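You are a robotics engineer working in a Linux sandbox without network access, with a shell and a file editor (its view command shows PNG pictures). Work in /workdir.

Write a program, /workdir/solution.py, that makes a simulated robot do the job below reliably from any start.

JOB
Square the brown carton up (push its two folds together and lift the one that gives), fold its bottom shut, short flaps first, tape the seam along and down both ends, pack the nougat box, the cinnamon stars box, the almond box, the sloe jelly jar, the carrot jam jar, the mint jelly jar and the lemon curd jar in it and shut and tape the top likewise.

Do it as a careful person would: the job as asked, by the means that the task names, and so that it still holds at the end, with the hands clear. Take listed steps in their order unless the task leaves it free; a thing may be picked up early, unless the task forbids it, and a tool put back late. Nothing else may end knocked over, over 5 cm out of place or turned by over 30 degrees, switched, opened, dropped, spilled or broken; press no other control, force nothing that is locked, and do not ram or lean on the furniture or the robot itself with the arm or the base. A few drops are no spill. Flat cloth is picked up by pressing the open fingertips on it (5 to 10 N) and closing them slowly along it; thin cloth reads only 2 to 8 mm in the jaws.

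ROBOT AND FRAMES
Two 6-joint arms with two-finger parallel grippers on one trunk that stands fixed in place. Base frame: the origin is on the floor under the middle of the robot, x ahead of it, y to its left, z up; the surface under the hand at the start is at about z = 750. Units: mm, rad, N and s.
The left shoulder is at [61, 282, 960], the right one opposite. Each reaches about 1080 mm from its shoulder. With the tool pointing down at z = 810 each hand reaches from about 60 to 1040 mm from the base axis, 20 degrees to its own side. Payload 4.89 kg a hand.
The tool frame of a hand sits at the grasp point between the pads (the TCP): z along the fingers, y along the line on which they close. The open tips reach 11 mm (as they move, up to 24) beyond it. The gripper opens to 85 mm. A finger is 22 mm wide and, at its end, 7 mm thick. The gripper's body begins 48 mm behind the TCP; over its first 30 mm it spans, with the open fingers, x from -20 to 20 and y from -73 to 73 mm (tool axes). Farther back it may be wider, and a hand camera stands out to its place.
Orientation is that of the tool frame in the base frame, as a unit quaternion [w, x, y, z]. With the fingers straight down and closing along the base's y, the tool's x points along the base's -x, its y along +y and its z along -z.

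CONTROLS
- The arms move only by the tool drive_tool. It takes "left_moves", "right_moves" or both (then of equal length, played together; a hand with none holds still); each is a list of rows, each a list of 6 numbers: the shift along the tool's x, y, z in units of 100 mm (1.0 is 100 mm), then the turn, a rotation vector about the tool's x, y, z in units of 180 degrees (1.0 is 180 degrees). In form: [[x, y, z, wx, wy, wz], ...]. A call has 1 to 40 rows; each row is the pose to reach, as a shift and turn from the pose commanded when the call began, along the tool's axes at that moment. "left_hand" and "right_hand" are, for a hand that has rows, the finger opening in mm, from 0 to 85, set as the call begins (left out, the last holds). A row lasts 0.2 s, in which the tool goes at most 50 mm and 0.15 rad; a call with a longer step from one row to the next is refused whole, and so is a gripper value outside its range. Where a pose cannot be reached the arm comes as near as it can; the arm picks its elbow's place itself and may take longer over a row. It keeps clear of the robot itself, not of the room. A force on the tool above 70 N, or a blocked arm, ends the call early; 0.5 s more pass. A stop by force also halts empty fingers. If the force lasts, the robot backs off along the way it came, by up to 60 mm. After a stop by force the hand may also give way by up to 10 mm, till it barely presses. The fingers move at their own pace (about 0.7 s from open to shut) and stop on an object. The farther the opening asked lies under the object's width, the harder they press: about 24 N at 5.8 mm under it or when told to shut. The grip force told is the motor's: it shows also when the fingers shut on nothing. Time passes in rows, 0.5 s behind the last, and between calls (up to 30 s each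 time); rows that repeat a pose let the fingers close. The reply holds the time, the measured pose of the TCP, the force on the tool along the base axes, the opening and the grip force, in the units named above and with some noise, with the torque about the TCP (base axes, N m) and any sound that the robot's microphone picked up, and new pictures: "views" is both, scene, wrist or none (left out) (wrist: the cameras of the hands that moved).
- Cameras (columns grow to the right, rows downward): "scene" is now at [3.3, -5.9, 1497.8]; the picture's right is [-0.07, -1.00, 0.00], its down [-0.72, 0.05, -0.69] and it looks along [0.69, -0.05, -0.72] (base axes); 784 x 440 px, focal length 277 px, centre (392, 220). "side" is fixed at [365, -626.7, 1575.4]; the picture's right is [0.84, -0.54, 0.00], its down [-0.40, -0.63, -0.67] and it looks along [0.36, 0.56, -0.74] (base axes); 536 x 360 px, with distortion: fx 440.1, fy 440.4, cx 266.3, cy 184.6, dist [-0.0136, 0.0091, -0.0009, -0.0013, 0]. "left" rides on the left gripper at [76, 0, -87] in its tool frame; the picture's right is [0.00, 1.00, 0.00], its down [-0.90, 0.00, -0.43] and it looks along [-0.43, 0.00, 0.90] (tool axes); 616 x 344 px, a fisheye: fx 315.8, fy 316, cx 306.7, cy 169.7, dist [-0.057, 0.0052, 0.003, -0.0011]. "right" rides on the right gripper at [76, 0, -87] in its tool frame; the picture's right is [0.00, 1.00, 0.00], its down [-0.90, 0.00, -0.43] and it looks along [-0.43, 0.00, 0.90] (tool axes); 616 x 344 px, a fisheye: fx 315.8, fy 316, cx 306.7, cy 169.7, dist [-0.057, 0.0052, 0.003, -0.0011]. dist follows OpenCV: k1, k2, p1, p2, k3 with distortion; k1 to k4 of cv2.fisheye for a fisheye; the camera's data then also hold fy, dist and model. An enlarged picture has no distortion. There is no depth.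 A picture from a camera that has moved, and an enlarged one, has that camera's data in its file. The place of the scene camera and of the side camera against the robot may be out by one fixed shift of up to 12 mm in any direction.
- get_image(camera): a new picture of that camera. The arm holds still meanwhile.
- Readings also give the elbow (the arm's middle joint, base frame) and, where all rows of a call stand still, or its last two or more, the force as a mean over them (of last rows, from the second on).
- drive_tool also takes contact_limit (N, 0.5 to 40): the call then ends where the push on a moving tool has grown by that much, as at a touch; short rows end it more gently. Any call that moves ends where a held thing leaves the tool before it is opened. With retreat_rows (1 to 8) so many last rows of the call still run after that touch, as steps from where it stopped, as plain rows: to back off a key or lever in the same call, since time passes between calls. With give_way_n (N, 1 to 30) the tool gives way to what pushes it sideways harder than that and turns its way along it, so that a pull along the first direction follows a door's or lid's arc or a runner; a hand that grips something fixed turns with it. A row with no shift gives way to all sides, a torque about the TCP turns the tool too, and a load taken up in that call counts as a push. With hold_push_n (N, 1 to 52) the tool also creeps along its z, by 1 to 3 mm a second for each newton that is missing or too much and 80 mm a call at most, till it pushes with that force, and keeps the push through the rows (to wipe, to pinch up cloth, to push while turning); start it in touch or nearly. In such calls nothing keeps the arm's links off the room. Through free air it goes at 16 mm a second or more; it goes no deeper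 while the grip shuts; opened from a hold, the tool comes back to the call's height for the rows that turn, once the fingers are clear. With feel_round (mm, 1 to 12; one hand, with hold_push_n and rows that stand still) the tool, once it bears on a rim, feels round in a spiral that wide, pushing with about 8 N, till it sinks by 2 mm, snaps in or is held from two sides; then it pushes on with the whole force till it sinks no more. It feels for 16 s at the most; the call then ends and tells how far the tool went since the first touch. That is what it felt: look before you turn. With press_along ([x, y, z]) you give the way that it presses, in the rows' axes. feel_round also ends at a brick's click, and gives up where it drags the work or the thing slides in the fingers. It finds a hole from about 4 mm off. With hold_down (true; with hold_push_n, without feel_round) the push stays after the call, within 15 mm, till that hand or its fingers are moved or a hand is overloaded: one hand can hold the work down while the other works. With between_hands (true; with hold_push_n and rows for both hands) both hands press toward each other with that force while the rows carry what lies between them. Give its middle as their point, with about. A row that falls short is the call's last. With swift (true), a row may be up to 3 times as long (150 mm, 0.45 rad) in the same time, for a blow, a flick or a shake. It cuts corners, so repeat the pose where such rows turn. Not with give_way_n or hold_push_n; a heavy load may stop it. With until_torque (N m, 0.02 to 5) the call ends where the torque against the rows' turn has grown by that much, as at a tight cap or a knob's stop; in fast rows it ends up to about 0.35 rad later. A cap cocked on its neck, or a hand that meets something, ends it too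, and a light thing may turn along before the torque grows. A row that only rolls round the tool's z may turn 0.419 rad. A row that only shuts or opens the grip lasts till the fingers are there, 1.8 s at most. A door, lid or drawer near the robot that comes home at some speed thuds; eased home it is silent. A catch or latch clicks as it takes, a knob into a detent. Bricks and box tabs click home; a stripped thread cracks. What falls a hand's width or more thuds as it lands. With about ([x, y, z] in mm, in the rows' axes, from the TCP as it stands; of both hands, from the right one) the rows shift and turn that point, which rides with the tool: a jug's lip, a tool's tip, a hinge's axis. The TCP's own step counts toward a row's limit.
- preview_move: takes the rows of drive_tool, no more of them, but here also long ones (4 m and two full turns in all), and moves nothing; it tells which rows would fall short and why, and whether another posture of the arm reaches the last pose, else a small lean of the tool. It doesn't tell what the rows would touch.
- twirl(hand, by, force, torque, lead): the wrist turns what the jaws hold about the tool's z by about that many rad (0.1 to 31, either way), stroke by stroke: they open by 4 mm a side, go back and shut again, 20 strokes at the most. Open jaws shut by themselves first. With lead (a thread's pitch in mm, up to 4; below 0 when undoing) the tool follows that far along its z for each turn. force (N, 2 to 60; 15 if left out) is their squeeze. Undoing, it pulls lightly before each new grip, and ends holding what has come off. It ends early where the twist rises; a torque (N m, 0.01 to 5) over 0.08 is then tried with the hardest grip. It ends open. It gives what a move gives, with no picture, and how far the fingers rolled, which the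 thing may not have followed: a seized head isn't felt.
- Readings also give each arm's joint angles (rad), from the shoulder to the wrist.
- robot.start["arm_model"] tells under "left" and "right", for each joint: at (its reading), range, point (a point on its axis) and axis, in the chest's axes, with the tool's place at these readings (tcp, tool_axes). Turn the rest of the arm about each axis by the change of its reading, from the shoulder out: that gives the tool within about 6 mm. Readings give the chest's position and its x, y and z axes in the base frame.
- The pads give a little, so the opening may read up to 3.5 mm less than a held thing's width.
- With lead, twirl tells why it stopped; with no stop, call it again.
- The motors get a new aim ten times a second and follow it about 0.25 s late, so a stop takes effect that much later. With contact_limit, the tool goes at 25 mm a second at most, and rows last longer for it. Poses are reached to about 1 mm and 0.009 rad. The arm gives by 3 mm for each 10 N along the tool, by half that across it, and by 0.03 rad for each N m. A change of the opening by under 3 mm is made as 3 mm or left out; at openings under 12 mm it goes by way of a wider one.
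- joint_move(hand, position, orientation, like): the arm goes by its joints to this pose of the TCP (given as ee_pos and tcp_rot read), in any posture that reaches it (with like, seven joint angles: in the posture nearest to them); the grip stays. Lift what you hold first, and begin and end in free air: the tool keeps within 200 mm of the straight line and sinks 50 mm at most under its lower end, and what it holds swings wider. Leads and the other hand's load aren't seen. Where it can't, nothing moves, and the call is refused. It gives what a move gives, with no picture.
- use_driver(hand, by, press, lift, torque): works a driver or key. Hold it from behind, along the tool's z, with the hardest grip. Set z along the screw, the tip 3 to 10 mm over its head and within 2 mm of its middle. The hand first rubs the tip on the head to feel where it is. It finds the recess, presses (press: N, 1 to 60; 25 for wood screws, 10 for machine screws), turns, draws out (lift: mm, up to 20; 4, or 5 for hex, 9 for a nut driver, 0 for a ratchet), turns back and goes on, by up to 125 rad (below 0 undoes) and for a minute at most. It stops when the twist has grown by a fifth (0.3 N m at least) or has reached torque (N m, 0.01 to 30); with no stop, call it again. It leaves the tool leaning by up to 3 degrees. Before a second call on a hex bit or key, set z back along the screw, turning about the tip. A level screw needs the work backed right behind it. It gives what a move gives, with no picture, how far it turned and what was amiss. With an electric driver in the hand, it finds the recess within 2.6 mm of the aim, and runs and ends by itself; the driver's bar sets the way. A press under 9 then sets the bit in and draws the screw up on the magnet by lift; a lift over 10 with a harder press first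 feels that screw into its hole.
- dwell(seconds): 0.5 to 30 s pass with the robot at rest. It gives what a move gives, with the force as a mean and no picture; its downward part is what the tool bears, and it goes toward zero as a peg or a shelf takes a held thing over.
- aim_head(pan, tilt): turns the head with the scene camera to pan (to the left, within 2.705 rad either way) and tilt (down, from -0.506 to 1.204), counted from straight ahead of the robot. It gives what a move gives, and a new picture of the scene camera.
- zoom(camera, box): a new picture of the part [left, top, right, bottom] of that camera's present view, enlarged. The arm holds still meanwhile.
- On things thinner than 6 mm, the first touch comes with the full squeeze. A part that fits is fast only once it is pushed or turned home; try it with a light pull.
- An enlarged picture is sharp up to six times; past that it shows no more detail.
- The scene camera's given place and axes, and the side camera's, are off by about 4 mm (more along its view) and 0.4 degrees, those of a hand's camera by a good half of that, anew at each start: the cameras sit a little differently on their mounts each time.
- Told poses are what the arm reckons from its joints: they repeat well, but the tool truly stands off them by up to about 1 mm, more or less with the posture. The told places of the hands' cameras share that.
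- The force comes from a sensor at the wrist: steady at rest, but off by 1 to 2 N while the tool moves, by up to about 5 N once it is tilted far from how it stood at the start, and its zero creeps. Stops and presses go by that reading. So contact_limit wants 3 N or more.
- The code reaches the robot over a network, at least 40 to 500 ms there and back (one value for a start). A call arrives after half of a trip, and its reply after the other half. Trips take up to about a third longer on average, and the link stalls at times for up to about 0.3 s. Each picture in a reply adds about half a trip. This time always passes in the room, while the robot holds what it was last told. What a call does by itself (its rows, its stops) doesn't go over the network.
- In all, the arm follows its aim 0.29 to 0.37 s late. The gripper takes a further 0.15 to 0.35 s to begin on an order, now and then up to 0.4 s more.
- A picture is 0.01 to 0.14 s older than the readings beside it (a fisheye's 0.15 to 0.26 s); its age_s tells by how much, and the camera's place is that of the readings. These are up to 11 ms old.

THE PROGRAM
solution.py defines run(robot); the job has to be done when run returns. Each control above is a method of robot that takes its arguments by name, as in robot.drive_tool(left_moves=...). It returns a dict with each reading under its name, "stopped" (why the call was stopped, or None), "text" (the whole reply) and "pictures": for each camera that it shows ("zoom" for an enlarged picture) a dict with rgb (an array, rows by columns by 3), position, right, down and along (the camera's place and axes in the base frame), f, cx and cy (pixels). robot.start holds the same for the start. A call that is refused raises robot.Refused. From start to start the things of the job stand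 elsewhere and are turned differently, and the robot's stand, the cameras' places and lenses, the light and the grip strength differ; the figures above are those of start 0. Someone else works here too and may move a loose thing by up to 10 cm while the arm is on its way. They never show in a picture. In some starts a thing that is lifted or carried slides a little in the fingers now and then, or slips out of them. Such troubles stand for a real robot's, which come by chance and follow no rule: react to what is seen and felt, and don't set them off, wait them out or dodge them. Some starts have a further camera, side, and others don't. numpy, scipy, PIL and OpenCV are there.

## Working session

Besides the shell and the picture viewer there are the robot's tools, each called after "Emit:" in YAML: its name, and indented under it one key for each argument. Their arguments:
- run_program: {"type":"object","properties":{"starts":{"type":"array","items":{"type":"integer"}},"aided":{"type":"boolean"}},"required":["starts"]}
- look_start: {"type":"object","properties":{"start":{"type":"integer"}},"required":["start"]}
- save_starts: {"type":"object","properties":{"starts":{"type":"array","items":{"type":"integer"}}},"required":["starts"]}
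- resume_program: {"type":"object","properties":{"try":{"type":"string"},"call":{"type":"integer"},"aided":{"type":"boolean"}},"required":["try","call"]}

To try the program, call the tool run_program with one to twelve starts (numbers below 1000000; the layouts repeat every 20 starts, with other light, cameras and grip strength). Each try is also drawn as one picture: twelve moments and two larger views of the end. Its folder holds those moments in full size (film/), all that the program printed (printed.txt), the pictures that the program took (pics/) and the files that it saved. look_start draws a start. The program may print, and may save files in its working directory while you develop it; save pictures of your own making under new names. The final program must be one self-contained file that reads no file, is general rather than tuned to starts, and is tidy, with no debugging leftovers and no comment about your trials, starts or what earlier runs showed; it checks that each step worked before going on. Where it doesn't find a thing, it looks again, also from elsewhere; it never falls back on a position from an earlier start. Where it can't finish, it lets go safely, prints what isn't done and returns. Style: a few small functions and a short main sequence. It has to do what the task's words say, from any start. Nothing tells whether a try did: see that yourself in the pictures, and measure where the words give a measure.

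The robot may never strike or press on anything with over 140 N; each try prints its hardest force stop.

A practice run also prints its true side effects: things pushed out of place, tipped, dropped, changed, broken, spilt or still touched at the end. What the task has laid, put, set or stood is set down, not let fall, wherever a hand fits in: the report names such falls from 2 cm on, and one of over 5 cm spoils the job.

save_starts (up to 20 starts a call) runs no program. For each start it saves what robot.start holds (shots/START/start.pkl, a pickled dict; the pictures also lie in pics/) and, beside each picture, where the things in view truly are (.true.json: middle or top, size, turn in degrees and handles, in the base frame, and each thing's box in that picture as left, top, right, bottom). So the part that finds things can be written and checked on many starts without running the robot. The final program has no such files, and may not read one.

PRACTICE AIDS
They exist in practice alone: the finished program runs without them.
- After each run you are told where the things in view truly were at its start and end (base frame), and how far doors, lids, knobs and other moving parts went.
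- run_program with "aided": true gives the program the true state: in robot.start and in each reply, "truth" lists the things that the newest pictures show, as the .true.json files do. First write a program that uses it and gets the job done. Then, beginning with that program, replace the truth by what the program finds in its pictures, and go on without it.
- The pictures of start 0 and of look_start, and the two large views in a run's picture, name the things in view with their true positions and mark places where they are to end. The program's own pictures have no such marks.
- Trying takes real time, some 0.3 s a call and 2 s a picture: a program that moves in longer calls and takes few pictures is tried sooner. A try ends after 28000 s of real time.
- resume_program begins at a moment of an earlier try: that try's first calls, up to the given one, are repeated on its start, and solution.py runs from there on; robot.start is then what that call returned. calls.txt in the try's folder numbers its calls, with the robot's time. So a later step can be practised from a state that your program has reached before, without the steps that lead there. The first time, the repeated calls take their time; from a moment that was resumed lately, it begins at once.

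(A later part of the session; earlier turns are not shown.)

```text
truly, at the start (base frame, mm): brown carton middle [555.0, 137.0, 764.0], turned -90.0 degrees; nougat box middle [554.0, -358.0, 792.0], turned 146.0 degrees; brown carton inside top [513.0, 137.0, 838.0], turned -90.0 degrees; cinnamon stars box middle [653.0, -330.0, 792.0], turned -90.0 degrees; almond box middle [715.0, -362.0, 792.0], turned 73.0 degrees; sloe jelly jar middle [574.0, 397.0, 794.0], turned 143.0 degrees; carrot jam jar middle [469.0, 359.0, 794.0], turned 117.0 degrees; mint jelly jar middle [706.0, 366.0, 794.0], turned 158.0 degrees; lemon curd jar middle [692.0, 292.0, 794.0], turned -84.0 degrees; brown carton left wall middle [555.0, 170.0, 770.0], turned to 2.0 degrees (shut 90.0, open 0.0); brown carton left top flap middle [636.0, 170.0, 770.0], turned to 0.0 degrees (shut 90.0, open 0.0); red tape gun middle [559.0, -204.0, 791.0], turned 3.0 degrees; brown carton left bottom flap middle [474.0, 170.0, 770.0], turned to 0.0 degrees (shut 90.0, open 0.0); brown carton front top flap middle [640.0, 137.0, 764.0], turned to -0.0 degrees (shut 90.0, open 0.0); brown carton back wall middle [555.0, -7.0, 773.0], turned to 178.0 degrees (shut 90.0, open 0.0); brown carton front bottom flap middle [470.0, 137.0, 764.0], turned to -0.0 degrees (shut 90.0, open 0.0)
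truly, at the end (base frame, mm): brown carton middle [561.0, 105.0, 764.0], turned -85.0 degrees; nougat box middle [554.0, -358.0, 792.0], turned 146.0 degrees; brown carton inside top [519.0, 102.0, 838.0], turned -85.0 degrees; cinnamon stars box middle [653.0, -330.0, 792.0], turned -90.0 degrees; almond box middle [715.0, -362.0, 792.0], turned 73.0 degrees; sloe jelly jar middle [574.0, 397.0, 794.0], turned 143.0 degrees; carrot jam jar middle [469.0, 359.0, 794.0], turned 117.0 degrees; mint jelly jar middle [706.0, 366.0, 794.0], turned 158.0 degrees; lemon curd jar middle [692.0, 292.0, 794.0], turned -84.0 degrees; red tape gun middle [574.0, -204.0, 791.0], turned 3.0 degrees; brown carton left wall middle [558.0, 141.0, 788.0], turned to 16.0 degrees (shut 90.0, open 0.0); brown carton left top flap middle [639.0, 148.0, 787.0], turned to 0.0 degrees (shut 90.0, open 0.0); brown carton left bottom flap middle [477.0, 134.0, 787.0], turned to 0.0 degrees (shut 90.0, open 0.0); brown carton right bottom flap middle [496.0, -76.0, 784.0], turned to -0.1 degrees (shut 90.0, open 0.0); brown carton back bottom flap middle [489.0, -41.0, 807.0], turned to 0.1 degrees (shut 90.0, open 0.0); brown carton back wall middle [574.0, -33.0, 808.0], turned to 164.0 degrees (shut 90.0, open 0.0)
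truly, parts that move: brown carton left wall turns from 90 (shut) to 0 (open) degrees: 2 at the start, 2 to 20.9 on the way, 16 at the end; brown carton left top flap turns from 90 (shut) to 0 (open) degrees: 0 at the start, 0 to 0 on the way, 0 at the end; brown carton left bottom flap turns from 90 (shut) to 0 (open) degrees: 0 at the start, 0 to 0 on the way, 0 at the end; brown carton front top flap turns from 90 (shut) to 0 (open) degrees: -0 at the start, -0 to -0 on the way, -0 at the end; brown carton back wall turns from 90 (shut) to 0 (open) degrees: 178 at the start, 159.1 to 178 on the way, 164 at the end; brown carton front bottom flap turns from 90 (shut) to 0 (open) degrees: -0 at the start, -0 to 0.1 on the way, 0.1 at the end; brown carton back top flap turns from 90 (shut) to 0 (open) degrees: 0 at the start, 0 to 0.1 on the way, 0.1 at the end; brown carton back bottom flap turns from 90 (shut) to 0 (open) degrees: 0 at the start, 0 to 0.1 on the way, 0.1 at the end

start 65: the program ran to its end; ended at 75 s after 40 calls; force stops 3, the hardest at 81 N; side effects: none; picture: runs/036_start65/film.png
truly, at the start (base frame, mm): nougat box middle [522.0, -408.0, 792.0], turned -81.0 degrees; brown carton inside top [513.0, 87.0, 838.0], turned -90.0 degrees; cinnamon stars box middle [636.0, -403.0, 792.0], turned 94.0 degrees; almond box middle [719.0, -380.0, 792.0], turned -90.0 degrees; sloe jelly jar middle [686.0, 287.0, 794.0], turned 40.0 degrees; carrot jam jar middle [510.0, 288.0, 794.0], turned -151.0 degrees; mint jelly jar middle [600.0, 263.0, 794.0], turned 149.0 degrees; lemon curd jar middle [711.0, 150.0, 794.0], turned -177.0 degrees; red tape gun middle [558.0, -254.0, 791.0], turned 3.0 degrees; brown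 carton left wall middle [555.0, 120.0, 770.0], turned to 2.0 degrees (shut 90.0, open 0.0); brown carton left top flap middle [636.0, 120.0, 770.0], turned to 0.0 degrees (shut 90.0, open 0.0); brown carton left bottom flap middle [474.0, 120.0, 770.0], turned to 0.0 degrees (shut 90.0, open 0.0); brown carton front top flap middle [640.0, 87.0, 764.0], turned to -0.0 degrees (shut 90.0, open 0.0); brown carton front bottom flap middle [470.0, 87.0, 764.0], turned to -0.0 degrees (shut 90.0, open 0.0); brown carton right top flap middle [636.0, -90.0, 766.0], turned to -0.0 degrees (shut 90.0, open 0.0); brown carton back top flap middle [640.0, -58.0, 773.0], turned to 0.0 degrees (shut 90.0, open 0.0)
truly, at the end (base frame, mm): brown carton middle [557.0, 49.0, 764.0], turned -87.0 degrees; nougat box middle [522.0, -408.0, 792.0], turned -81.0 degrees; brown carton inside top [515.0, 47.0, 838.0], turned -87.0 degrees; cinnamon stars box middle [636.0, -403.0, 792.0], turned 94.0 degrees; almond box middle [719.0, -380.0, 792.0], turned -90.0 degrees; sloe jelly jar middle [686.0, 287.0, 794.0], turned 40.0 degrees; carrot jam jar middle [510.0, 288.0, 794.0], turned -151.0 degrees; mint jelly jar middle [600.0, 263.0, 794.0], turned 149.0 degrees; lemon curd jar middle [711.0, 150.0, 794.0], turned -177.0 degrees; red tape gun middle [570.0, -268.0, 791.0], turned 3.0 degrees; brown carton back wall middle [564.0, -91.0, 807.0], turned to 164.0 degrees (shut 90.0, open 0.0); brown carton right wall middle [565.0, -127.0, 784.0], turned to 16.0 degrees (shut 90.0, open 0.0); brown carton back bottom flap middle [479.0, -94.0, 807.0], turned to 0.0 degrees (shut 90.0, open 0.0); brown carton right bottom flap middle [484.0, -130.0, 784.0], turned to -0.1 degrees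 (shut 90.0, open 0.0); brown carton right top flap middle [647.0, -123.0, 784.0], turned to -0.1 degrees (shut 90.0, open 0.0); brown carton back top flap middle [649.0, -87.0, 807.0], turned to 0.1 degrees (shut 90.0, open 0.0)
truly, parts that move: brown carton left wall turns from 90 (shut) to 0 (open) degrees: 2 at the start, 2 to 21 on the way, 16 at the end; brown carton left top flap turns from 90 (shut) to 0 (open) degrees: 0 at the start, 0 to 0 on the way, 0 at the end; brown carton left bottom flap turns from 90 (shut) to 0 (open) degrees: 0 at the start, 0 to 0 on the way, 0 at the end; brown carton front top flap turns from 90 (shut) to 0 (open) degrees: -0 at the start, -0 to -0 on the way, 0 at the end; brown carton front bottom flap turns from 90 (shut) to 0 (open) degrees: -0 at the start, -0 to 0.2 on the way, 0.2 at the end; brown carton right top flap turns from 90 (shut) to 0 (open) degrees: -0 at the start, -0.1 to -0 on the way, -0.1 at the end; brown carton back top flap turns from 90 (shut) to 0 (open) degrees: 0 at the start, 0 to 0.1 on the way, 0.1 at the end; brown carton right wall turns from 90 (shut) to 0 (open) degrees: 2 at the start, 2 to 16 on the way, 16 at the end

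start 71: the program ran to its end; ended at 91 s after 41 calls; force stops 3, the hardest at 81 N; side effects: none; picture: runs/036_start71/film.png
truly, at the start (base frame, mm): brown carton middle [601.0, 24.0, 764.0], turned -90.0 degrees; nougat box middle [629.0, -443.0, 792.0], turned -90.0 degrees; brown carton inside top [558.0, 25.0, 838.0], turned -90.0 degrees; cinnamon stars box middle [701.0, -467.0, 792.0], turned 61.0 degrees; almond box middle [761.0, -444.0, 792.0], turned -90.0 degrees; sloe jelly jar middle [717.0, 283.0, 794.0], turned -167.0 degrees; carrot jam jar middle [580.0, 245.0, 794.0], turned -106.0 degrees; mint jelly jar middle [670.0, 184.0, 794.0], turned -19.0 degrees; lemon curd jar middle [749.0, 171.0, 794.0], turned 167.0 degrees; red tape gun middle [601.0, -317.0, 791.0], turned 3.0 degrees; brown carton left bottom flap middle [520.0, 58.0, 770.0], turned to 0.0 degrees (shut 90.0, open 0.0); brown carton left wall middle [601.0, 57.0, 770.0], turned to 2.0 degrees (shut 90.0, open 0.0); brown carton back wall middle [599.0, -120.0, 773.0], turned to 178.0 degrees (shut 90.0, open 0.0); brown carton back bottom flap middle [514.0, -120.0, 773.0], turned to 0.0 degrees (shut 90.0, open 0.0); brown carton front bottom flap middle [515.0, 25.0, 764.0], turned to -0.0 degrees (shut 90.0, open 0.0); brown carton back top flap middle [684.0, -121.0, 773.0], turned to 0.0 degrees (shut 90.0, open 0.0)
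truly, at the end (base frame, mm): brown carton middle [605.0, -6.0, 764.0], turned -87.0 degrees; nougat box middle [629.0, -443.0, 792.0], turned -90.0 degrees; brown carton inside top [563.0, -7.0, 838.0], turned -87.0 degrees; cinnamon stars box middle [701.0, -467.0, 792.0], turned 61.0 degrees; almond box middle [761.0, -444.0, 792.0], turned -90.0 degrees; sloe jelly jar middle [717.0, 283.0, 794.0], turned -167.0 degrees; carrot jam jar middle [580.0, 245.0, 794.0], turned -106.0 degrees; mint jelly jar middle [670.0, 184.0, 794.0], turned -19.0 degrees; lemon curd jar middle [749.0, 171.0, 794.0], turned 167.0 degrees; red tape gun middle [601.0, -318.0, 791.0], turned 3.0 degrees; brown carton right bottom flap middle [532.0, -186.0, 775.0], turned to -0.3 degrees (shut 90.0, open 0.0); brown carton back bottom flap middle [527.0, -152.0, 790.0], turned to 0.2 degrees (shut 90.0, open 0.0); brown carton back wall middle [612.0, -149.0, 790.0], turned to 171.1 degrees (shut 90.0, open 0.0); brown carton back top flap middle [697.0, -145.0, 790.0], turned to 0.3 degrees (shut 90.0, open 0.0); parcel work board middle [610.0, -93.0, 756.0], turned -90.0 degrees
truly, parts that move: brown carton left bottom flap turns from 90 (shut) to 0 (open) degrees: 0 at the start, -0.1 to 0 on the way, -0.1 at the end; brown carton left wall turns from 90 (shut) to 0 (open) degrees: 2 at the start, 2 to 15.8 on the way, 8.9 at the end; brown carton back wall turns from 90 (shut) to 0 (open) degrees: 178 at the start, 164.2 to 178 on the way, 171.1 at the end; brown carton back bottom flap turns from 90 (shut) to 0 (open) degrees: 0 at the start, 0 to 0.2 on the way, 0.2 at the end; brown carton front bottom flap turns from 90 (shut) to 0 (open) degrees: -0 at the start, -0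 to 0.1 on the way, 0.1 at the end; brown carton back top flap turns from 90 (shut) to 0 (open) degrees: 0 at the start, 0 to 0.3 on the way, 0.3 at the end; brown carton right bottom flap turns from 90 (shut) to 0 (open) degrees: -0 at the start, -0.3 to -0 on the way, -0.3 at the end; brown carton right wall turns from 90 (shut) to 0 (open) degrees: 2 at the start, 2 to 2 on the way, 2 at the end

start 75: the program ran to its end; ended at 69 s after 40 calls; force stops 3, the hardest at 83 N; side effects: none; picture: runs/036_start75/film.png
truly, at the start (base frame, mm): brown carton middle [555.0, 137.0, 764.0], turned -90.0 degrees; nougat box middle [558.0, -320.0, 792.0], turned 20.0 degrees; brown carton inside top [513.0, 137.0, 838.0], turned -90.0 degrees; cinnamon stars box middle [653.0, -330.0, 792.0], turned -90.0 degrees; almond box middle [719.0, -330.0, 792.0], turned -90.0 degrees; sloe jelly jar middle [621.0, 357.0, 794.0], turned -14.0 degrees; carrot jam jar middle [715.0, 48.0, 794.0], turned -178.0 degrees; mint jelly jar middle [455.0, 299.0, 794.0], turned 110.0 degrees; lemon curd jar middle [720.0, 301.0, 794.0], turned 36.0 degrees; brown carton left top flap middle [636.0, 170.0, 770.0], turned to 0.0 degrees (shut 90.0, open 0.0); brown carton left wall middle [555.0, 170.0, 770.0], turned to 2.0 degrees (shut 90.0, open 0.0); red tape gun middle [558.0, -204.0, 791.0], turned 3.0 degrees; brown carton front top flap middle [640.0, 137.0, 764.0], turned to -0.0 degrees (shut 90.0, open 0.0); brown carton left bottom flap middle [474.0, 170.0, 770.0], turned to 0.0 degrees (shut 90.0, open 0.0); brown carton front bottom flap middle [470.0, 137.0, 764.0], turned to -0.0 degrees (shut 90.0, open 0.0); brown carton back wall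 middle [555.0, -8.0, 773.0], turned to 178.0 degrees (shut 90.0, open 0.0)
truly, at the end (base frame, mm): brown carton middle [557.0, 106.0, 764.0], turned -87.0 degrees; nougat box middle [558.0, -320.0, 792.0], turned 20.0 degrees; brown carton inside top [515.0, 104.0, 838.0], turned -87.0 degrees; cinnamon stars box middle [653.0, -330.0, 792.0], turned -90.0 degrees; almond box middle [719.0, -330.0, 792.0], turned -90.0 degrees; sloe jelly jar middle [621.0, 357.0, 794.0], turned -14.0 degrees; carrot jam jar middle [715.0, 48.0, 794.0], turned -178.0 degrees; mint jelly jar middle [455.0, 299.0, 794.0], turned 110.0 degrees; lemon curd jar middle [720.0, 301.0, 794.0], turned 36.0 degrees; red tape gun middle [571.0, -210.0, 791.0], turned 2.0 degrees; brown carton left wall middle [555.0, 140.0, 783.0], turned to 11.9 degrees (shut 90.0, open 0.0); brown carton left bottom flap middle [474.0, 136.0, 783.0], turned to 0.0 degrees (shut 90.0, open 0.0); brown carton left top flap middle [636.0, 145.0, 783.0], turned to 0.0 degrees (shut 90.0, open 0.0); brown carton right bottom flap middle [486.0, -75.0, 779.0], turned to -0.2 degrees (shut 90.0, open 0.0); brown carton back wall middle [565.0, -36.0, 797.0], turned to 168.1 degrees (shut 90.0, open 0.0); brown carton back bottom flap middle [480.0, -40.0, 797.0], turned to 0.1 degrees (shut 90.0, open 0.0)
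truly, parts that move: brown carton left top flap turns from 90 (shut) to 0 (open) degrees: 0 at the start, 0 to 0 on the way, 0 at the end; brown carton left wall turns from 90 (shut) to 0 (open) degrees: 2 at the start, 2 to 19.8 on the way, 11.9 at the end; brown carton front top flap turns from 90 (shut) to 0 (open) degrees: -0 at the start, -0 to -0 on the way, -0 at the end; brown carton left bottom flap turns from 90 (shut) to 0 (open) degrees: 0 at the start, 0 to 0 on the way, 0 at the end; brown carton front bottom flap turns from 90 (shut) to 0 (open) degrees: -0 at the start, -0 to 0.6 on the way, 0.6 at the end; brown carton back wall turns from 90 (shut) to 0 (open) degrees: 178 at the start, 160.2 to 178 on the way, 168.1 at the end; brown carton back top flap turns from 90 (shut) to 0 (open) degrees: 0 at the start, 0 to 0.2 on the way, 0.2 at the end; brown carton back bottom flap turns from 90 (shut) to 0 (open) degrees: 0 at the start, 0 to 0.1 on the way, 0.1 at the end

start 77: the program ran to its end; ended at 67 s after 36 calls; force stops 1, the hardest at 85 N; side effects: none; picture: runs/036_start77/film.png
truly, at the start (base frame, mm): brown carton middle [599.0, 32.0, 764.0], turned -90.0 degrees; nougat box middle [553.0, -463.0, 792.0], turned 3.0 degrees; brown carton inside top [557.0, 32.0, 838.0], turned -90.0 degrees; cinnamon stars box middle [748.0, -119.0, 792.0], turned -73.0 degrees; almond box middle [700.0, -426.0, 792.0], turned 12.0 degrees; sloe jelly jar middle [773.0, 301.0, 794.0], turned -153.0 degrees; carrot jam jar middle [521.0, 233.0, 794.0], turned 78.0 degrees; mint jelly jar middle [741.0, 185.0, 794.0], turned -158.0 degrees; lemon curd jar middle [619.0, 267.0, 794.0], turned -23.0 degrees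; red tape gun middle [601.0, -309.0, 791.0], turned 3.0 degrees; brown carton back wall middle [599.0, -113.0, 773.0], turned to 178.0 degrees (shut 90.0, open 0.0); brown carton back bottom flap middle [514.0, -113.0, 773.0], turned to 0.0 degrees (shut 90.0, open 0.0); brown carton back top flap middle [684.0, -114.0, 773.0], turned to 0.0 degrees (shut 90.0, open 0.0); parcel work board middle [609.0, -86.0, 756.0], turned -90.0 degrees; brown carton left bottom flap middle [518.0, 65.0, 770.0], turned to 0.0 degrees (shut 90.0, open 0.0); brown carton left wall middle [600.0, 64.0, 770.0], turned to 2.0 degrees (shut 90.0, open 0.0)
truly, at the end (base frame, mm): brown carton middle [602.0, -4.0, 792.0], turned -88.0 degrees; nougat box middle [553.0, -463.0, 792.0], turned 3.0 degrees; brown carton inside top [547.0, 0.0, 857.0], turned -88.0 degrees; cinnamon stars box middle [748.0, -119.0, 792.0], turned -73.0 degrees; almond box middle [700.0, -426.0, 792.0], turned 12.0 degrees; sloe jelly jar middle [773.0, 301.0, 794.0], turned -153.0 degrees; carrot jam jar middle [521.0, 233.0, 794.0], turned 78.0 degrees; mint jelly jar middle [741.0, 185.0, 794.0], turned -158.0 degrees; lemon curd jar middle [619.0, 267.0, 794.0], turned -23.0 degrees; red tape gun middle [601.0, -309.0, 791.0], turned 3.0 degrees; brown carton right wall middle [606.0, -181.0, 809.0], turned to 2.0 degrees (shut 90.0, open 0.0); brown carton right bottom flap middle [526.0, -184.0, 794.0], turned to -0.2 degrees (shut 90.0, open 0.0); brown carton back wall middle [604.0, -148.0, 813.0], turned to 178.0 degrees (shut 90.0, open 0.0); brown carton back bottom flap middle [521.0, -151.0, 797.0], turned to 0.1 degrees (shut 90.0, open 0.0); brown carton back top flap middle [688.0, -144.0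, 828.0], turned to 0.1 degrees (shut 90.0, open 0.0); parcel work board middle [609.0, -86.0, 756.0], turned -90.0 degrees
truly, parts that move: brown carton back wall turns from 90 (shut) to 0 (open) degrees: 178 at the start, 177.9 to 178 on the way, 178 at the end; brown carton back bottom flap turns from 90 (shut) to 0 (open) degrees: 0 at the start, 0 to 0.1 on the way, 0.1 at the end; brown carton back top flap turns from 90 (shut) to 0 (open) degrees: 0 at the start, 0 to 0.1 on the way, 0.1 at the end; brown carton left bottom flap turns from 90 (shut) to 0 (open) degrees: 0 at the start, -1 to 0 on the way, -1 at the end; brown carton left wall turns from 90 (shut) to 0 (open) degrees: 2 at the start, 2 to 2.1 on the way, 2 at the end; brown carton right bottom flap turns from 90 (shut) to 0 (open) degrees: -0 at the start, -0.2 to -0 on the way, -0.2 at the end; brown carton front bottom flap turns from 90 (shut) to 0 (open) degrees: -0 at the start, -0 to 1.5 on the way, 1.5 at the end; brown carton right top flap turns from 90 (shut) to 0 (open) degrees: -0 at the start, -0 to -0 on the way, -0 at the end

start 79: the program ran to its end; ended at 82 s after 40 calls; force stops 3, the hardest at 82 N; side effects: none; picture: runs/036_start79/film.png
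truly, at the start (base frame, mm): brown carton middle [555.0, 137.0, 764.0], turned -90.0 degrees; nougat box middle [507.0, -314.0, 792.0], turned 170.0 degrees; brown carton inside top [513.0, 137.0, 838.0], turned -90.0 degrees; cinnamon stars box middle [634.0, -357.0, 792.0], turned 108.0 degrees; almond box middle [719.0, -330.0, 792.0], turned -90.0 degrees; sloe jelly jar middle [659.0, 302.0, 794.0], turned 71.0 degrees; carrot jam jar middle [637.0, 379.0, 794.0], turned -60.0 degrees; mint jelly jar middle [539.0, 406.0, 794.0], turned 53.0 degrees; lemon curd jar middle [450.0, 315.0, 794.0], turned -62.0 degrees; red tape gun middle [559.0, -204.0, 791.0], turned 3.0 degrees; brown carton left wall middle [555.0, 170.0, 770.0], turned to 2.0 degrees (shut 90.0, open 0.0); brown carton left bottom flap middle [474.0, 170.0, 770.0], turned to 0.0 degrees (shut 90.0, open 0.0); brown carton back wall middle [555.0, -7.0, 773.0], turned to 178.0 degrees (shut 90.0, open 0.0); brown carton back bottom flap middle [470.0, -7.0, 773.0], turned to 0.0 degrees (shut 90.0, open 0.0); brown carton left top flap middle [636.0, 170.0, 770.0], turned to 0.0 degrees (shut 90.0, open 0.0); brown carton front bottom flap middle [470.0, 137.0, 764.0], turned to -0.0 degrees (shut 90.0, open 0.0)
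truly, at the end (base frame, mm): brown carton middle [562.0, 98.0, 764.0], turned -86.0 degrees; nougat box middle [507.0, -314.0, 792.0], turned 170.0 degrees; brown carton inside top [520.0, 95.0, 838.0], turned -86.0 degrees; cinnamon stars box middle [634.0, -357.0, 792.0], turned 108.0 degrees; almond box middle [719.0, -330.0, 792.0], turned -90.0 degrees; sloe jelly jar middle [659.0, 302.0, 794.0], turned 71.0 degrees; carrot jam jar middle [637.0, 379.0, 794.0], turned -60.0 degrees; mint jelly jar middle [539.0, 406.0, 794.0], turned 53.0 degrees; lemon curd jar middle [450.0, 315.0, 794.0], turned -62.0 degrees; red tape gun middle [576.0, -205.0, 791.0], turned 2.0 degrees; brown carton left wall middle [559.0, 136.0, 792.0], turned to 19.8 degrees (shut 90.0, open 0.0); brown carton left bottom flap middle [478.0, 129.0, 792.0], turned to 0.0 degrees (shut 90.0, open 0.0); brown carton left top flap middle [640.0, 142.0, 792.0], turned to 0.0 degrees (shut 90.0, open 0.0); brown carton right bottom flap middle [495.0, -81.0, 788.0], turned to -0.0 degrees (shut 90.0, open 0.0); brown carton back bottom flap middle [488.0, -44.0, 817.0], turned to 0.0 degrees (shut 90.0, open 0.0); brown carton right wall middle [575.0, -75.0, 788.0], turned to 19.8 degrees (shut 90.0, open 0.0)
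truly, parts that move: brown carton left wall turns from 90 (shut) to 0 (open) degrees: 2 at the start, 2 to 21.2 on the way, 19.8 at the end; brown carton left bottom flap turns from 90 (shut) to 0 (open) degrees: 0 at the start, 0 to 0 on the way, 0 at the end; brown carton back wall turns from 90 (shut) to 0 (open) degrees: 178 at the start, 158.8 to 178 on the way, 160.2 at the end; brown carton back bottom flap turns from 90 (shut) to 0 (open) degrees: 0 at the start, 0 to 0 on the way, 0 at the end; brown carton left top flap turns from 90 (shut) to 0 (open) degrees: 0 at the start, 0 to 0 on the way, 0 at the end; brown carton front bottom flap turns from 90 (shut) to 0 (open) degrees: -0 at the start, -0 to 0.2 on the way, 0.2 at the end; brown carton front top flap turns from 90 (shut) to 0 (open) degrees: -0 at the start, -0 to -0 on the way, -0 at the end; brown carton back top flap turns from 90 (shut) to 0 (open) degrees: 0 at the start, 0 to 0 on the way, 0 at the end
```

```bash
cd /workdir; for s in 40 41 49 71 77; do echo "### $s"; sed -n '/== square/,/== stand/p' runs/036_start$s/log.txt | cut -c1-290 | head -${N:-14}; done
```

```text
### 40
== square the carton up #17 t23 w206
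  #18 t29 L7 [635.3 248.4 900.2] F[0.4 1.5 -1.1] w0.0 g31.2 R7 [630.5 -127.3 897.5] F[-0.3 -0.4 -0.8] w0.0 g23.7 
   carton True lying (0, 0, 0, 0) [652.0 64.9 -0.6 3.0] err [-3.0 0.4 -0.6 1.0] q32/32 | 
  #20 t33 L11 [634.8 244.6 790.4] F[0.8 30.5 2.5] w0.0 g33.0 R11 [630.7 -123.0 787.7] F[-2.1 -32.2 4.5] w0.0 g34.1 
  #21 t38 L25 [634.5 218.2 787.1] F[0.3 0.7 0.6] w0.0 g31.0 R25 [634.0 -119.6 921.1] F[0.0 0.3 -1.4] w0.0 g23.7 ['stops so far: 1, the hardest at 74 N', 'stopped in row 21 (right hand): the force on the tool passed its limit at 74 N (the readings are from after the stop); the commanded pos
Trouble: stopped in row 21 (right hand): the force on the tool passed its limit at 74 N (the readings are from after the stop); the commanded pose is now the measured one
  #22 t40 L3 [634.7 217.1 787.0] F[-0.2 -0.8 -0.2] w9.9 g0.0 R3 [634.7 -121.7 921.0] F[0.0 0.2 -1.6] w9.9 g0.1 ['stops so far: 1, the hardest at 74 N']
  #23 t41 L1 [634.4 218.2 817.2] F[0.4 0.2 -0.2] w9.9 g0.1 R1 [633.6 -105.5 945.9] F[0.0 0.5 -1.6] w9.9 g0.0 ['stops so far: 1, the hardest at 74 N']
  #24 t44 L11 [540.2 356.3 1131.2] F[0.1 -0.4 0.2] w9.9 g0.0 R11 [539.8 -321.2 1130.1] F[-0.1 0.2 -0.5] w9.9 g0.1 ['stops so far: 1, the hardest at 74 N']
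  #25 t46 L7 [634.5 246.7 900.8] F[0.5 -0.4 0.3] w0.0 g35.2 R7 [630.2 -129.2 897.6] F[0.2 0.2 -0.5] w0.0 g35.3 ['stops so far: 1, the hardest at 74 N']
   carton True lying (0, 0, 0, 0) [658.4 24.8 0.6 22.6] err [2.2 0.1 -0.4 0.2] q33/33 | 
  #27 t49 L1 [636.2 207.2 900.4] F[0.9 0.5 -0.9] w0.0 g35.3 R1 [640.7 -170.4 898.1] F[-0.4 -0.1 -0.7] w0.0 g35.7 ['stops so far: 1, the hardest at 74 N']
   carton True lying (0, 0, 0, 0) [654.6 24.9 0.8 23.0] err [-1.5 0.2 -0.2 0.6] q34/34 | 
  #29 t52 L11 [631.9 208.9 821.1] F[1.7 0.0 -0.5] w0.0 g35.4 R11 [640.5 -169.0 834.1] F[0.6 0.0 1.7] w9.6 g1.3 ['stops so far: 2, the hardest at 74 N', 'stopped in row 5 (right hand): the force on the tool passed its limit at 70 N (the readings are from after the stop); the commanded pose 
### 41
== square the carton up #18 t25 w235
  #19 t31 L7 [688.4 197.4 900.4] F[0.2 0.5 1.2] w0.0 g31.3 R7 [684.9 -177.9 898.4] F[0.1 -0.1 0.3] w0.0 g31.1 
   carton True lying (0, 0, 0, 0) [707.1 13.7 -0.4 2.0] err [2.1 -0.8 -0.4 0.0] q31/10 | 
  #21 t35 L11 [689.6 192.9 790.5] F[-0.8 29.6 5.0] w0.0 g30.8 R11 [686.5 -174.8 788.3] F[-1.4 -30.0 2.2] w0.0 g30.2 
  #22 t40 L25 [689.6 169.3 787.2] F[-0.2 1.9 0.4] w0.0 g31.4 R25 [690.6 -172.3 921.8] F[-0.3 -1.5 3.0] w0.0 g30.7 ['stops so far: 1, the hardest at 78 N', 'stopped in row 21 (right hand): the force on the tool passed its limit at 78 N (the readings are from after the stop); the commanded p
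Trouble: stopped in row 21 (right hand): the force on the tool passed its limit at 78 N (the readings are from after the stop); the commanded pose is now the measured one
  #23 t41 L3 [690.5 167.1 786.5] F[-0.2 3.9 0.1] w10.1 g0.2 R3 [690.4 -173.4 922.9] F[-0.6 -5.1 3.2] w10.1 g0.0 ['stops so far: 1, the hardest at 78 N']
  #24 t42 L1 [690.1 174.4 811.8] F[0.1 21.1 -9.5] w10.1 g0.7 R1 [691.8 -163.7 949.9] F[-0.6 -22.1 10.3] w10.1 g0.1 ['stops so far: 1, the hardest at 78 N']
  #25 t45 L11 [541.0 358.6 1128.9] F[0.2 -0.2 0.2] w10.1 g0.0 R11 [539.3 -320.0 1130.9] F[-0.1 0.1 -0.5] w10.1 g0.0 ['stops so far: 1, the hardest at 78 N']
  #26 t47 L7 [688.8 194.5 899.8] F[-0.1 0.6 1.0] w0.0 g33.1 R7 [684.6 -178.2 898.7] F[-0.6 -0.1 0.3] w0.0 g33.4 ['stops so far: 1, the hardest at 78 N']
   carton True lying (0, 0, 0, 0) [663.0 -1.4 3.8 10.2] err [3.1 -0.4 -0.2 -0.8] q34/18 | 
  #28 t50 L2 [631.4 178.0 900.2] F[0.3 0.3 0.5] w0.0 g32.4 R2 [655.8 -195.5 898.6] F[0.4 0.3 0.2] w0.0 g32.8 ['stops so far: 1, the hardest at 78 N']
   carton True lying (0, 0, 0, 0) [663.2 -1.4 3.8 10.0] err [3.3 -0.3 -0.2 -1.0] q33/26 | 
  #30 t54 L11 [632.0 173.7 789.7] F[-1.8 35.4 5.2] w0.0 g30.9 R11 [656.3 -191.3 790.6] F[0.7 -34.1 5.8] w0.0 g30.8 ['stops so far: 1, the hardest at 78 N']
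### 49
== square the carton up #17 t24 w205
  #18 t30 L6 [587.7 200.6 899.9] F[-0.5 0.2 0.2] w0.0 g23.4 R6 [585.3 -176.1 897.2] F[0.3 0.6 0.8] w0.0 g24.4 
   carton True lying (0, 0, 0, 0) [607.2 17.0 -0.4 2.4] err [2.2 2.4 -0.4 0.4] q30/11 | 
  #20 t35 L11 [588.4 196.2 790.6] F[-1.1 33.7 4.3] w0.0 g20.1 R11 [585.4 -171.7 788.3] F[-1.2 -33.7 3.5] w0.0 g20.3 
  #21 t39 L25 [588.0 169.4 787.6] F[-0.3 -0.1 0.3] w0.0 g23.2 R25 [588.3 -171.5 916.7] F[0.0 -1.7 0.6] w0.0 g24.7 ['stops so far: 1, the hardest at 76 N', 'stopped in row 20 (right hand): the force on the tool passed its limit at 76 N (the readings are from after the stop); the commanded p
Trouble: stopped in row 20 (right hand): the force on the tool passed its limit at 76 N (the readings are from after the stop); the commanded pose is now the measured one
  #22 t41 L3 [588.3 168.0 787.5] F[-0.1 0.1 0.6] w10.1 g0.1 R3 [588.3 -172.6 917.3] F[-0.1 -0.8 1.0] w10.1 g0.2 ['stops so far: 1, the hardest at 76 N']
  #23 t42 L1 [588.5 168.0 817.4] F[-0.5 -0.4 0.0] w10.1 g0.1 R1 [588.2 -156.8 942.4] F[0.3 -1.5 0.4] w10.1 g0.0 ['stops so far: 1, the hardest at 76 N']
  #24 t45 L11 [540.7 358.4 1130.0] F[0.1 -0.4 0.2] w10.1 g0.1 R11 [540.1 -321.2 1130.3] F[0.3 1.0 0.7] w10.1 g0.0 ['stops so far: 1, the hardest at 76 N']
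  #25 t47 L6 [589.3 199.4 900.4] F[-0.2 0.0 0.0] w0.0 g24.4 R6 [585.4 -176.3 898.4] F[0.3 0.6 0.1] w0.0 g23.6 ['stops so far: 1, the hardest at 76 N']
   carton True lying (0, 0, 0, 0) [606.0 -20.5 -0.5 21.8] err [3.0 0.9 -0.5 0.2] q34/34 | 
  #27 t50 L1 [588.0 162.1 900.0] F[-0.1 0.3 0.3] w0.0 g23.3 R1 [584.2 -213.8 898.8] F[-0.1 0.3 0.1] w0.0 g24.1 ['stops so far: 1, the hardest at 76 N']
   carton True lying (0, 0, 0, 0) [605.8 -20.5 -0.6 21.8] err [2.8 0.9 -0.6 0.2] q36/36 | 
  #29 t54 L11 [588.1 156.8 790.2] F[-0.6 30.0 2.1] w0.0 g20.3 R11 [584.9 -206.3 798.6] F[-6.9 -28.3 27.3] w0.0 g24.3 ['stops so far: 1, the hardest at 76 N']
### 71
== square the carton up #17 t23 w193
  #18 t28 L7 [579.3 137.5 900.5] F[0.0 0.7 0.2] w0.0 g27.9 R7 [573.9 -239.0 897.8] F[0.0 -0.8 0.2] w0.0 g27.8 
   carton True lying (0, 0, 0, 0) [600.6 -46.8 -0.9 2.2] err [0.6 0.7 -0.9 0.2] q32/32 | 
  #20 t33 L11 [583.4 132.4 790.3] F[-0.6 33.9 5.8] w0.0 g24.9 R11 [578.4 -234.4 788.1] F[-1.0 -31.1 1.6] w0.0 g25.4 
  #21 t38 L25 [583.9 106.3 787.1] F[-0.1 0.2 -0.1] w0.0 g28.3 R25 [581.2 -230.9 920.8] F[-0.9 -0.1 -0.1] w0.0 g27.8 ['stops so far: 1, the hardest at 81 N', 'stopped in row 21 (right hand): the force on the tool passed its limit at 81 N (the readings are from after the stop); the commanded
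Trouble: stopped in row 21 (right hand): the force on the tool passed its limit at 81 N (the readings are from after the stop); the commanded pose is now the measured one
  #22 t40 L3 [584.6 105.6 786.8] F[0.1 0.0 0.0] w10.0 g0.1 R3 [581.3 -232.5 921.0] F[-1.0 -0.5 -0.3] w10.0 g0.0 ['stops so far: 1, the hardest at 81 N']
  #23 t40 L1 [583.6 106.3 817.1] F[0.0 -0.8 0.0] w10.0 g0.1 R1 [581.5 -216.9 946.9] F[-1.3 -0.8 -0.3] w10.0 g0.1 ['stops so far: 1, the hardest at 81 N']
  #24 t44 L11 [540.6 358.4 1130.9] F[-0.8 0.1 0.0] w10.0 g0.0 R11 [540.2 -321.9 1130.8] F[-0.1 -0.3 -0.1] w10.0 g0.3 ['stops so far: 1, the hardest at 81 N']
  #25 t46 L7 [584.5 136.0 900.7] F[1.0 0.4 0.2] w0.0 g28.3 R7 [577.9 -241.1 898.5] F[0.2 -0.6 0.1] w0.0 g28.6 ['stops so far: 1, the hardest at 81 N']
   carton False lying (0, 0, 0, 0) [602.8 -79.5 0.1 18.7] err [-0.4 -1.5 -0.9 2.9] q25/28 | 
== stand it bottom up #26 t46 w462
### 77
== square the carton up #17 t23 w225
  #18 t29 L7 [583.9 143.5 900.2] F[0.2 -0.8 1.5] w0.0 g33.6 R7 [578.6 -232.9 897.6] F[-0.5 -0.2 -0.1] w0.0 g36.1 
   carton True lying (0, 0, 0, 0) [602.1 -40.5 -0.8 1.9] err [3.1 -0.0 -0.8 -0.1] q33/24 | 
  #20 t33 L11 [585.2 139.1 790.6] F[-0.4 29.1 7.2] w0.0 g35.2 R11 [580.2 -228.4 788.1] F[-1.6 -32.7 1.6] w0.0 g34.8 
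  #21 t38 L25 [585.1 112.5 787.2] F[-0.1 1.8 1.8] w0.0 g33.8 R25 [582.9 -229.4 918.2] F[-0.4 -6.0 0.6] w0.0 g35.5 ['stops so far: 1, the hardest at 85 N', 'stopped in row 21 (right hand): the force on the tool passed its limit at 85 N (the readings are from after the stop); the commanded p
Trouble: stopped in row 21 (right hand): the force on the tool passed its limit at 85 N (the readings are from after the stop); the commanded pose is now the measured one
  #22 t40 L3 [585.5 112.1 787.2] F[0.2 -0.2 0.3] w10.1 g0.1 R3 [582.5 -228.4 918.8] F[0.6 -1.6 1.3] w10.1 g0.1 ['stops so far: 1, the hardest at 85 N']
  #23 t40 L1 [585.7 112.6 817.2] F[0.1 -0.1 -0.3] w10.1 g0.2 R1 [582.5 -211.8 944.3] F[-0.1 -1.6 0.5] w10.1 g0.1 ['stops so far: 1, the hardest at 85 N']
  #24 t44 L11 [541.2 359.8 1130.7] F[-0.3 -0.9 0.2] w10.1 g0.1 R11 [539.8 -317.9 1131.4] F[-0.3 -0.1 -0.3] w10.1 g0.0 ['stops so far: 1, the hardest at 85 N']
  #25 t46 L7 [585.0 142.7 900.8] F[0.1 -0.5 1.2] w0.0 g35.6 R7 [578.7 -231.4 898.4] F[0.1 0.0 0.5] w0.0 g35.9 ['stops so far: 1, the hardest at 85 N']
   carton NOT FOUND ['15', '16', '19', '19']
Trouble: the carton was not found
  #28 t52 L3 [585.1 142.9 900.6] F[0.3 -0.5 1.6] w10.1 g0.1 R3 [578.6 -231.3 898.4] F[0.6 -0.3 0.0] w10.1 g0.0 ['stops so far: 1, the hardest at 85 N']
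  #29 t53 L1 [585.2 132.7 928.2] F[0.3 -0.7 0.9] w10.1 g0.0 R1 [578.7 -231.5 928.1] F[-1.1 0.3 -0.9] w10.1 g0.0 ['stops so far: 1, the hardest at 85 N']
```

```bash
cd /workdir; ls old; grep -n "def square_up" -A48 old/open.py | cut -c1-200
```

```text
dbg.py
lib.py
open.py
pack.py
pv.py
pv2.py
pv3.py
see.py
shut.py
x1.py
x2.py
x3.py
x4.py
x5.py
x6.py
xf.py
3:def square_up(arms, flat):
4-    """Push the two folds together and lift the right one. flat: the right fold's middle on the board."""
5-    def left_crease(angle):
6-        return 145 * cos(min(angle, 55))
7-
8-    def lifter(angle, squeeze, crease):
9-        lean = np.interp(angle, [8, 25, 50, 90, 115], [0, 15, 25, 38, 45])
10-        y = crease - 145 * cos(angle) - 2 * sin(angle) + squeeze
11-        z = 4 + 145 * sin(angle) + (2 if angle > 60 else 0)
12-        return flat @ shift(-20, y, z) @ turn('x', -lean) @ turn('z', 90) @ DOWN @ shift(11, 0, -14)
13-
14-    def stop(angle, squeeze):
15-        lean = np.interp(angle, [55, 90], [0, 25])
16-        z = 22 * sin(lean) - 2
17-        y = left_crease(angle) + 210 + (4 * sin(angle) if angle < 70 else (4 - z * cos(angle)) / sin(angle))
18-        return flat @ shift(-20, y - squeeze, 4 + z) @ turn('x', -lean) @ turn('z', -90) @ DOWN @ shift(11, 0, -24)
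19-
20-    def at_fold(squeeze):
21-        return flat @ shift(-20, squeeze - 11, 26) @ turn('z', 90) @ DOWN
22-
23-    arms.move(shift(z=120) @ stop(2, -4), shift(z=120) @ at_fold(-4), grip={'left': 0, 'right': 0})
24-    keep(arms, 'hover', 'left'); keep(arms, 'hover', 'right'); keep(arms, 'hover', 'scene', flat[:3, 3] + V(0, 178, 0))
25-    heights = (55, 25, 8, 2, 0)
26-    arms.move([shift(z=z) @ stop(2, -4) for z in heights] + [stop(2, s) for s in (0, 4, 8, 11, 11)],
27-              [shift(z=z) @ at_fold(-4) for z in heights] + [at_fold(s) for s in (0, 4, 8, 11, 11)])
28-    show(arms, 'pressed')
29-    angles = [3.7, 4.3, 5, 6, 7, 8, 10, 12, 14, 17, 21, 25, 30, *np.linspace(36, 92, 11), 92]
30-    squeezes = np.interp(angles, [0, 6, 14, 30], [11, 10, 5, 0])
31-    arms.move([stop(a, s) for a, s in zip(angles, squeezes)],
32-              [lifter(a, s, left_crease(a)) for a, s in zip(angles, squeezes)])
33-    arms.move(right=[lifter(a, -2 * i, left_crease(92)) for i, a in enumerate(range(85, 30, -7))])
34-    arms.move(arms.moved('left', -20, 30, 90), arms.moved('right', -20, -20, 80))
35-
36-
37-def stand_up(arms, tube, angle, spot):
38-    """Take the lying tube by its short bottom flaps, crease it square and stand it bottom up on spot."""
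39-    def pinch(hand, frame, angle, back=0, rise=0):
40-        side = SIDE[hand]
41-        along = {'left': 2, 'right': -14}[hand] + rise
42-        return (frame @ shift(-103 - back, 105 * side) @ turn('x', 90 - angle) @ shift(0, 2 * side, along)
43-                @ turn('y', 0.3 * back - 45) @ DOWN)
44-
45-    def both(steps):
46-        return [[pinch(hand, frame, angle) for frame, angle in steps] for hand in HANDS]
47-
48-    def approach(hand, start):
49-        return [start] + [pinch(hand, tube, angle, back, rise) for back, rise in
50-                          ((42, 25), (40, 10), (40, 10), (26, 6), (12, 2), (0, 0))]
51-
```

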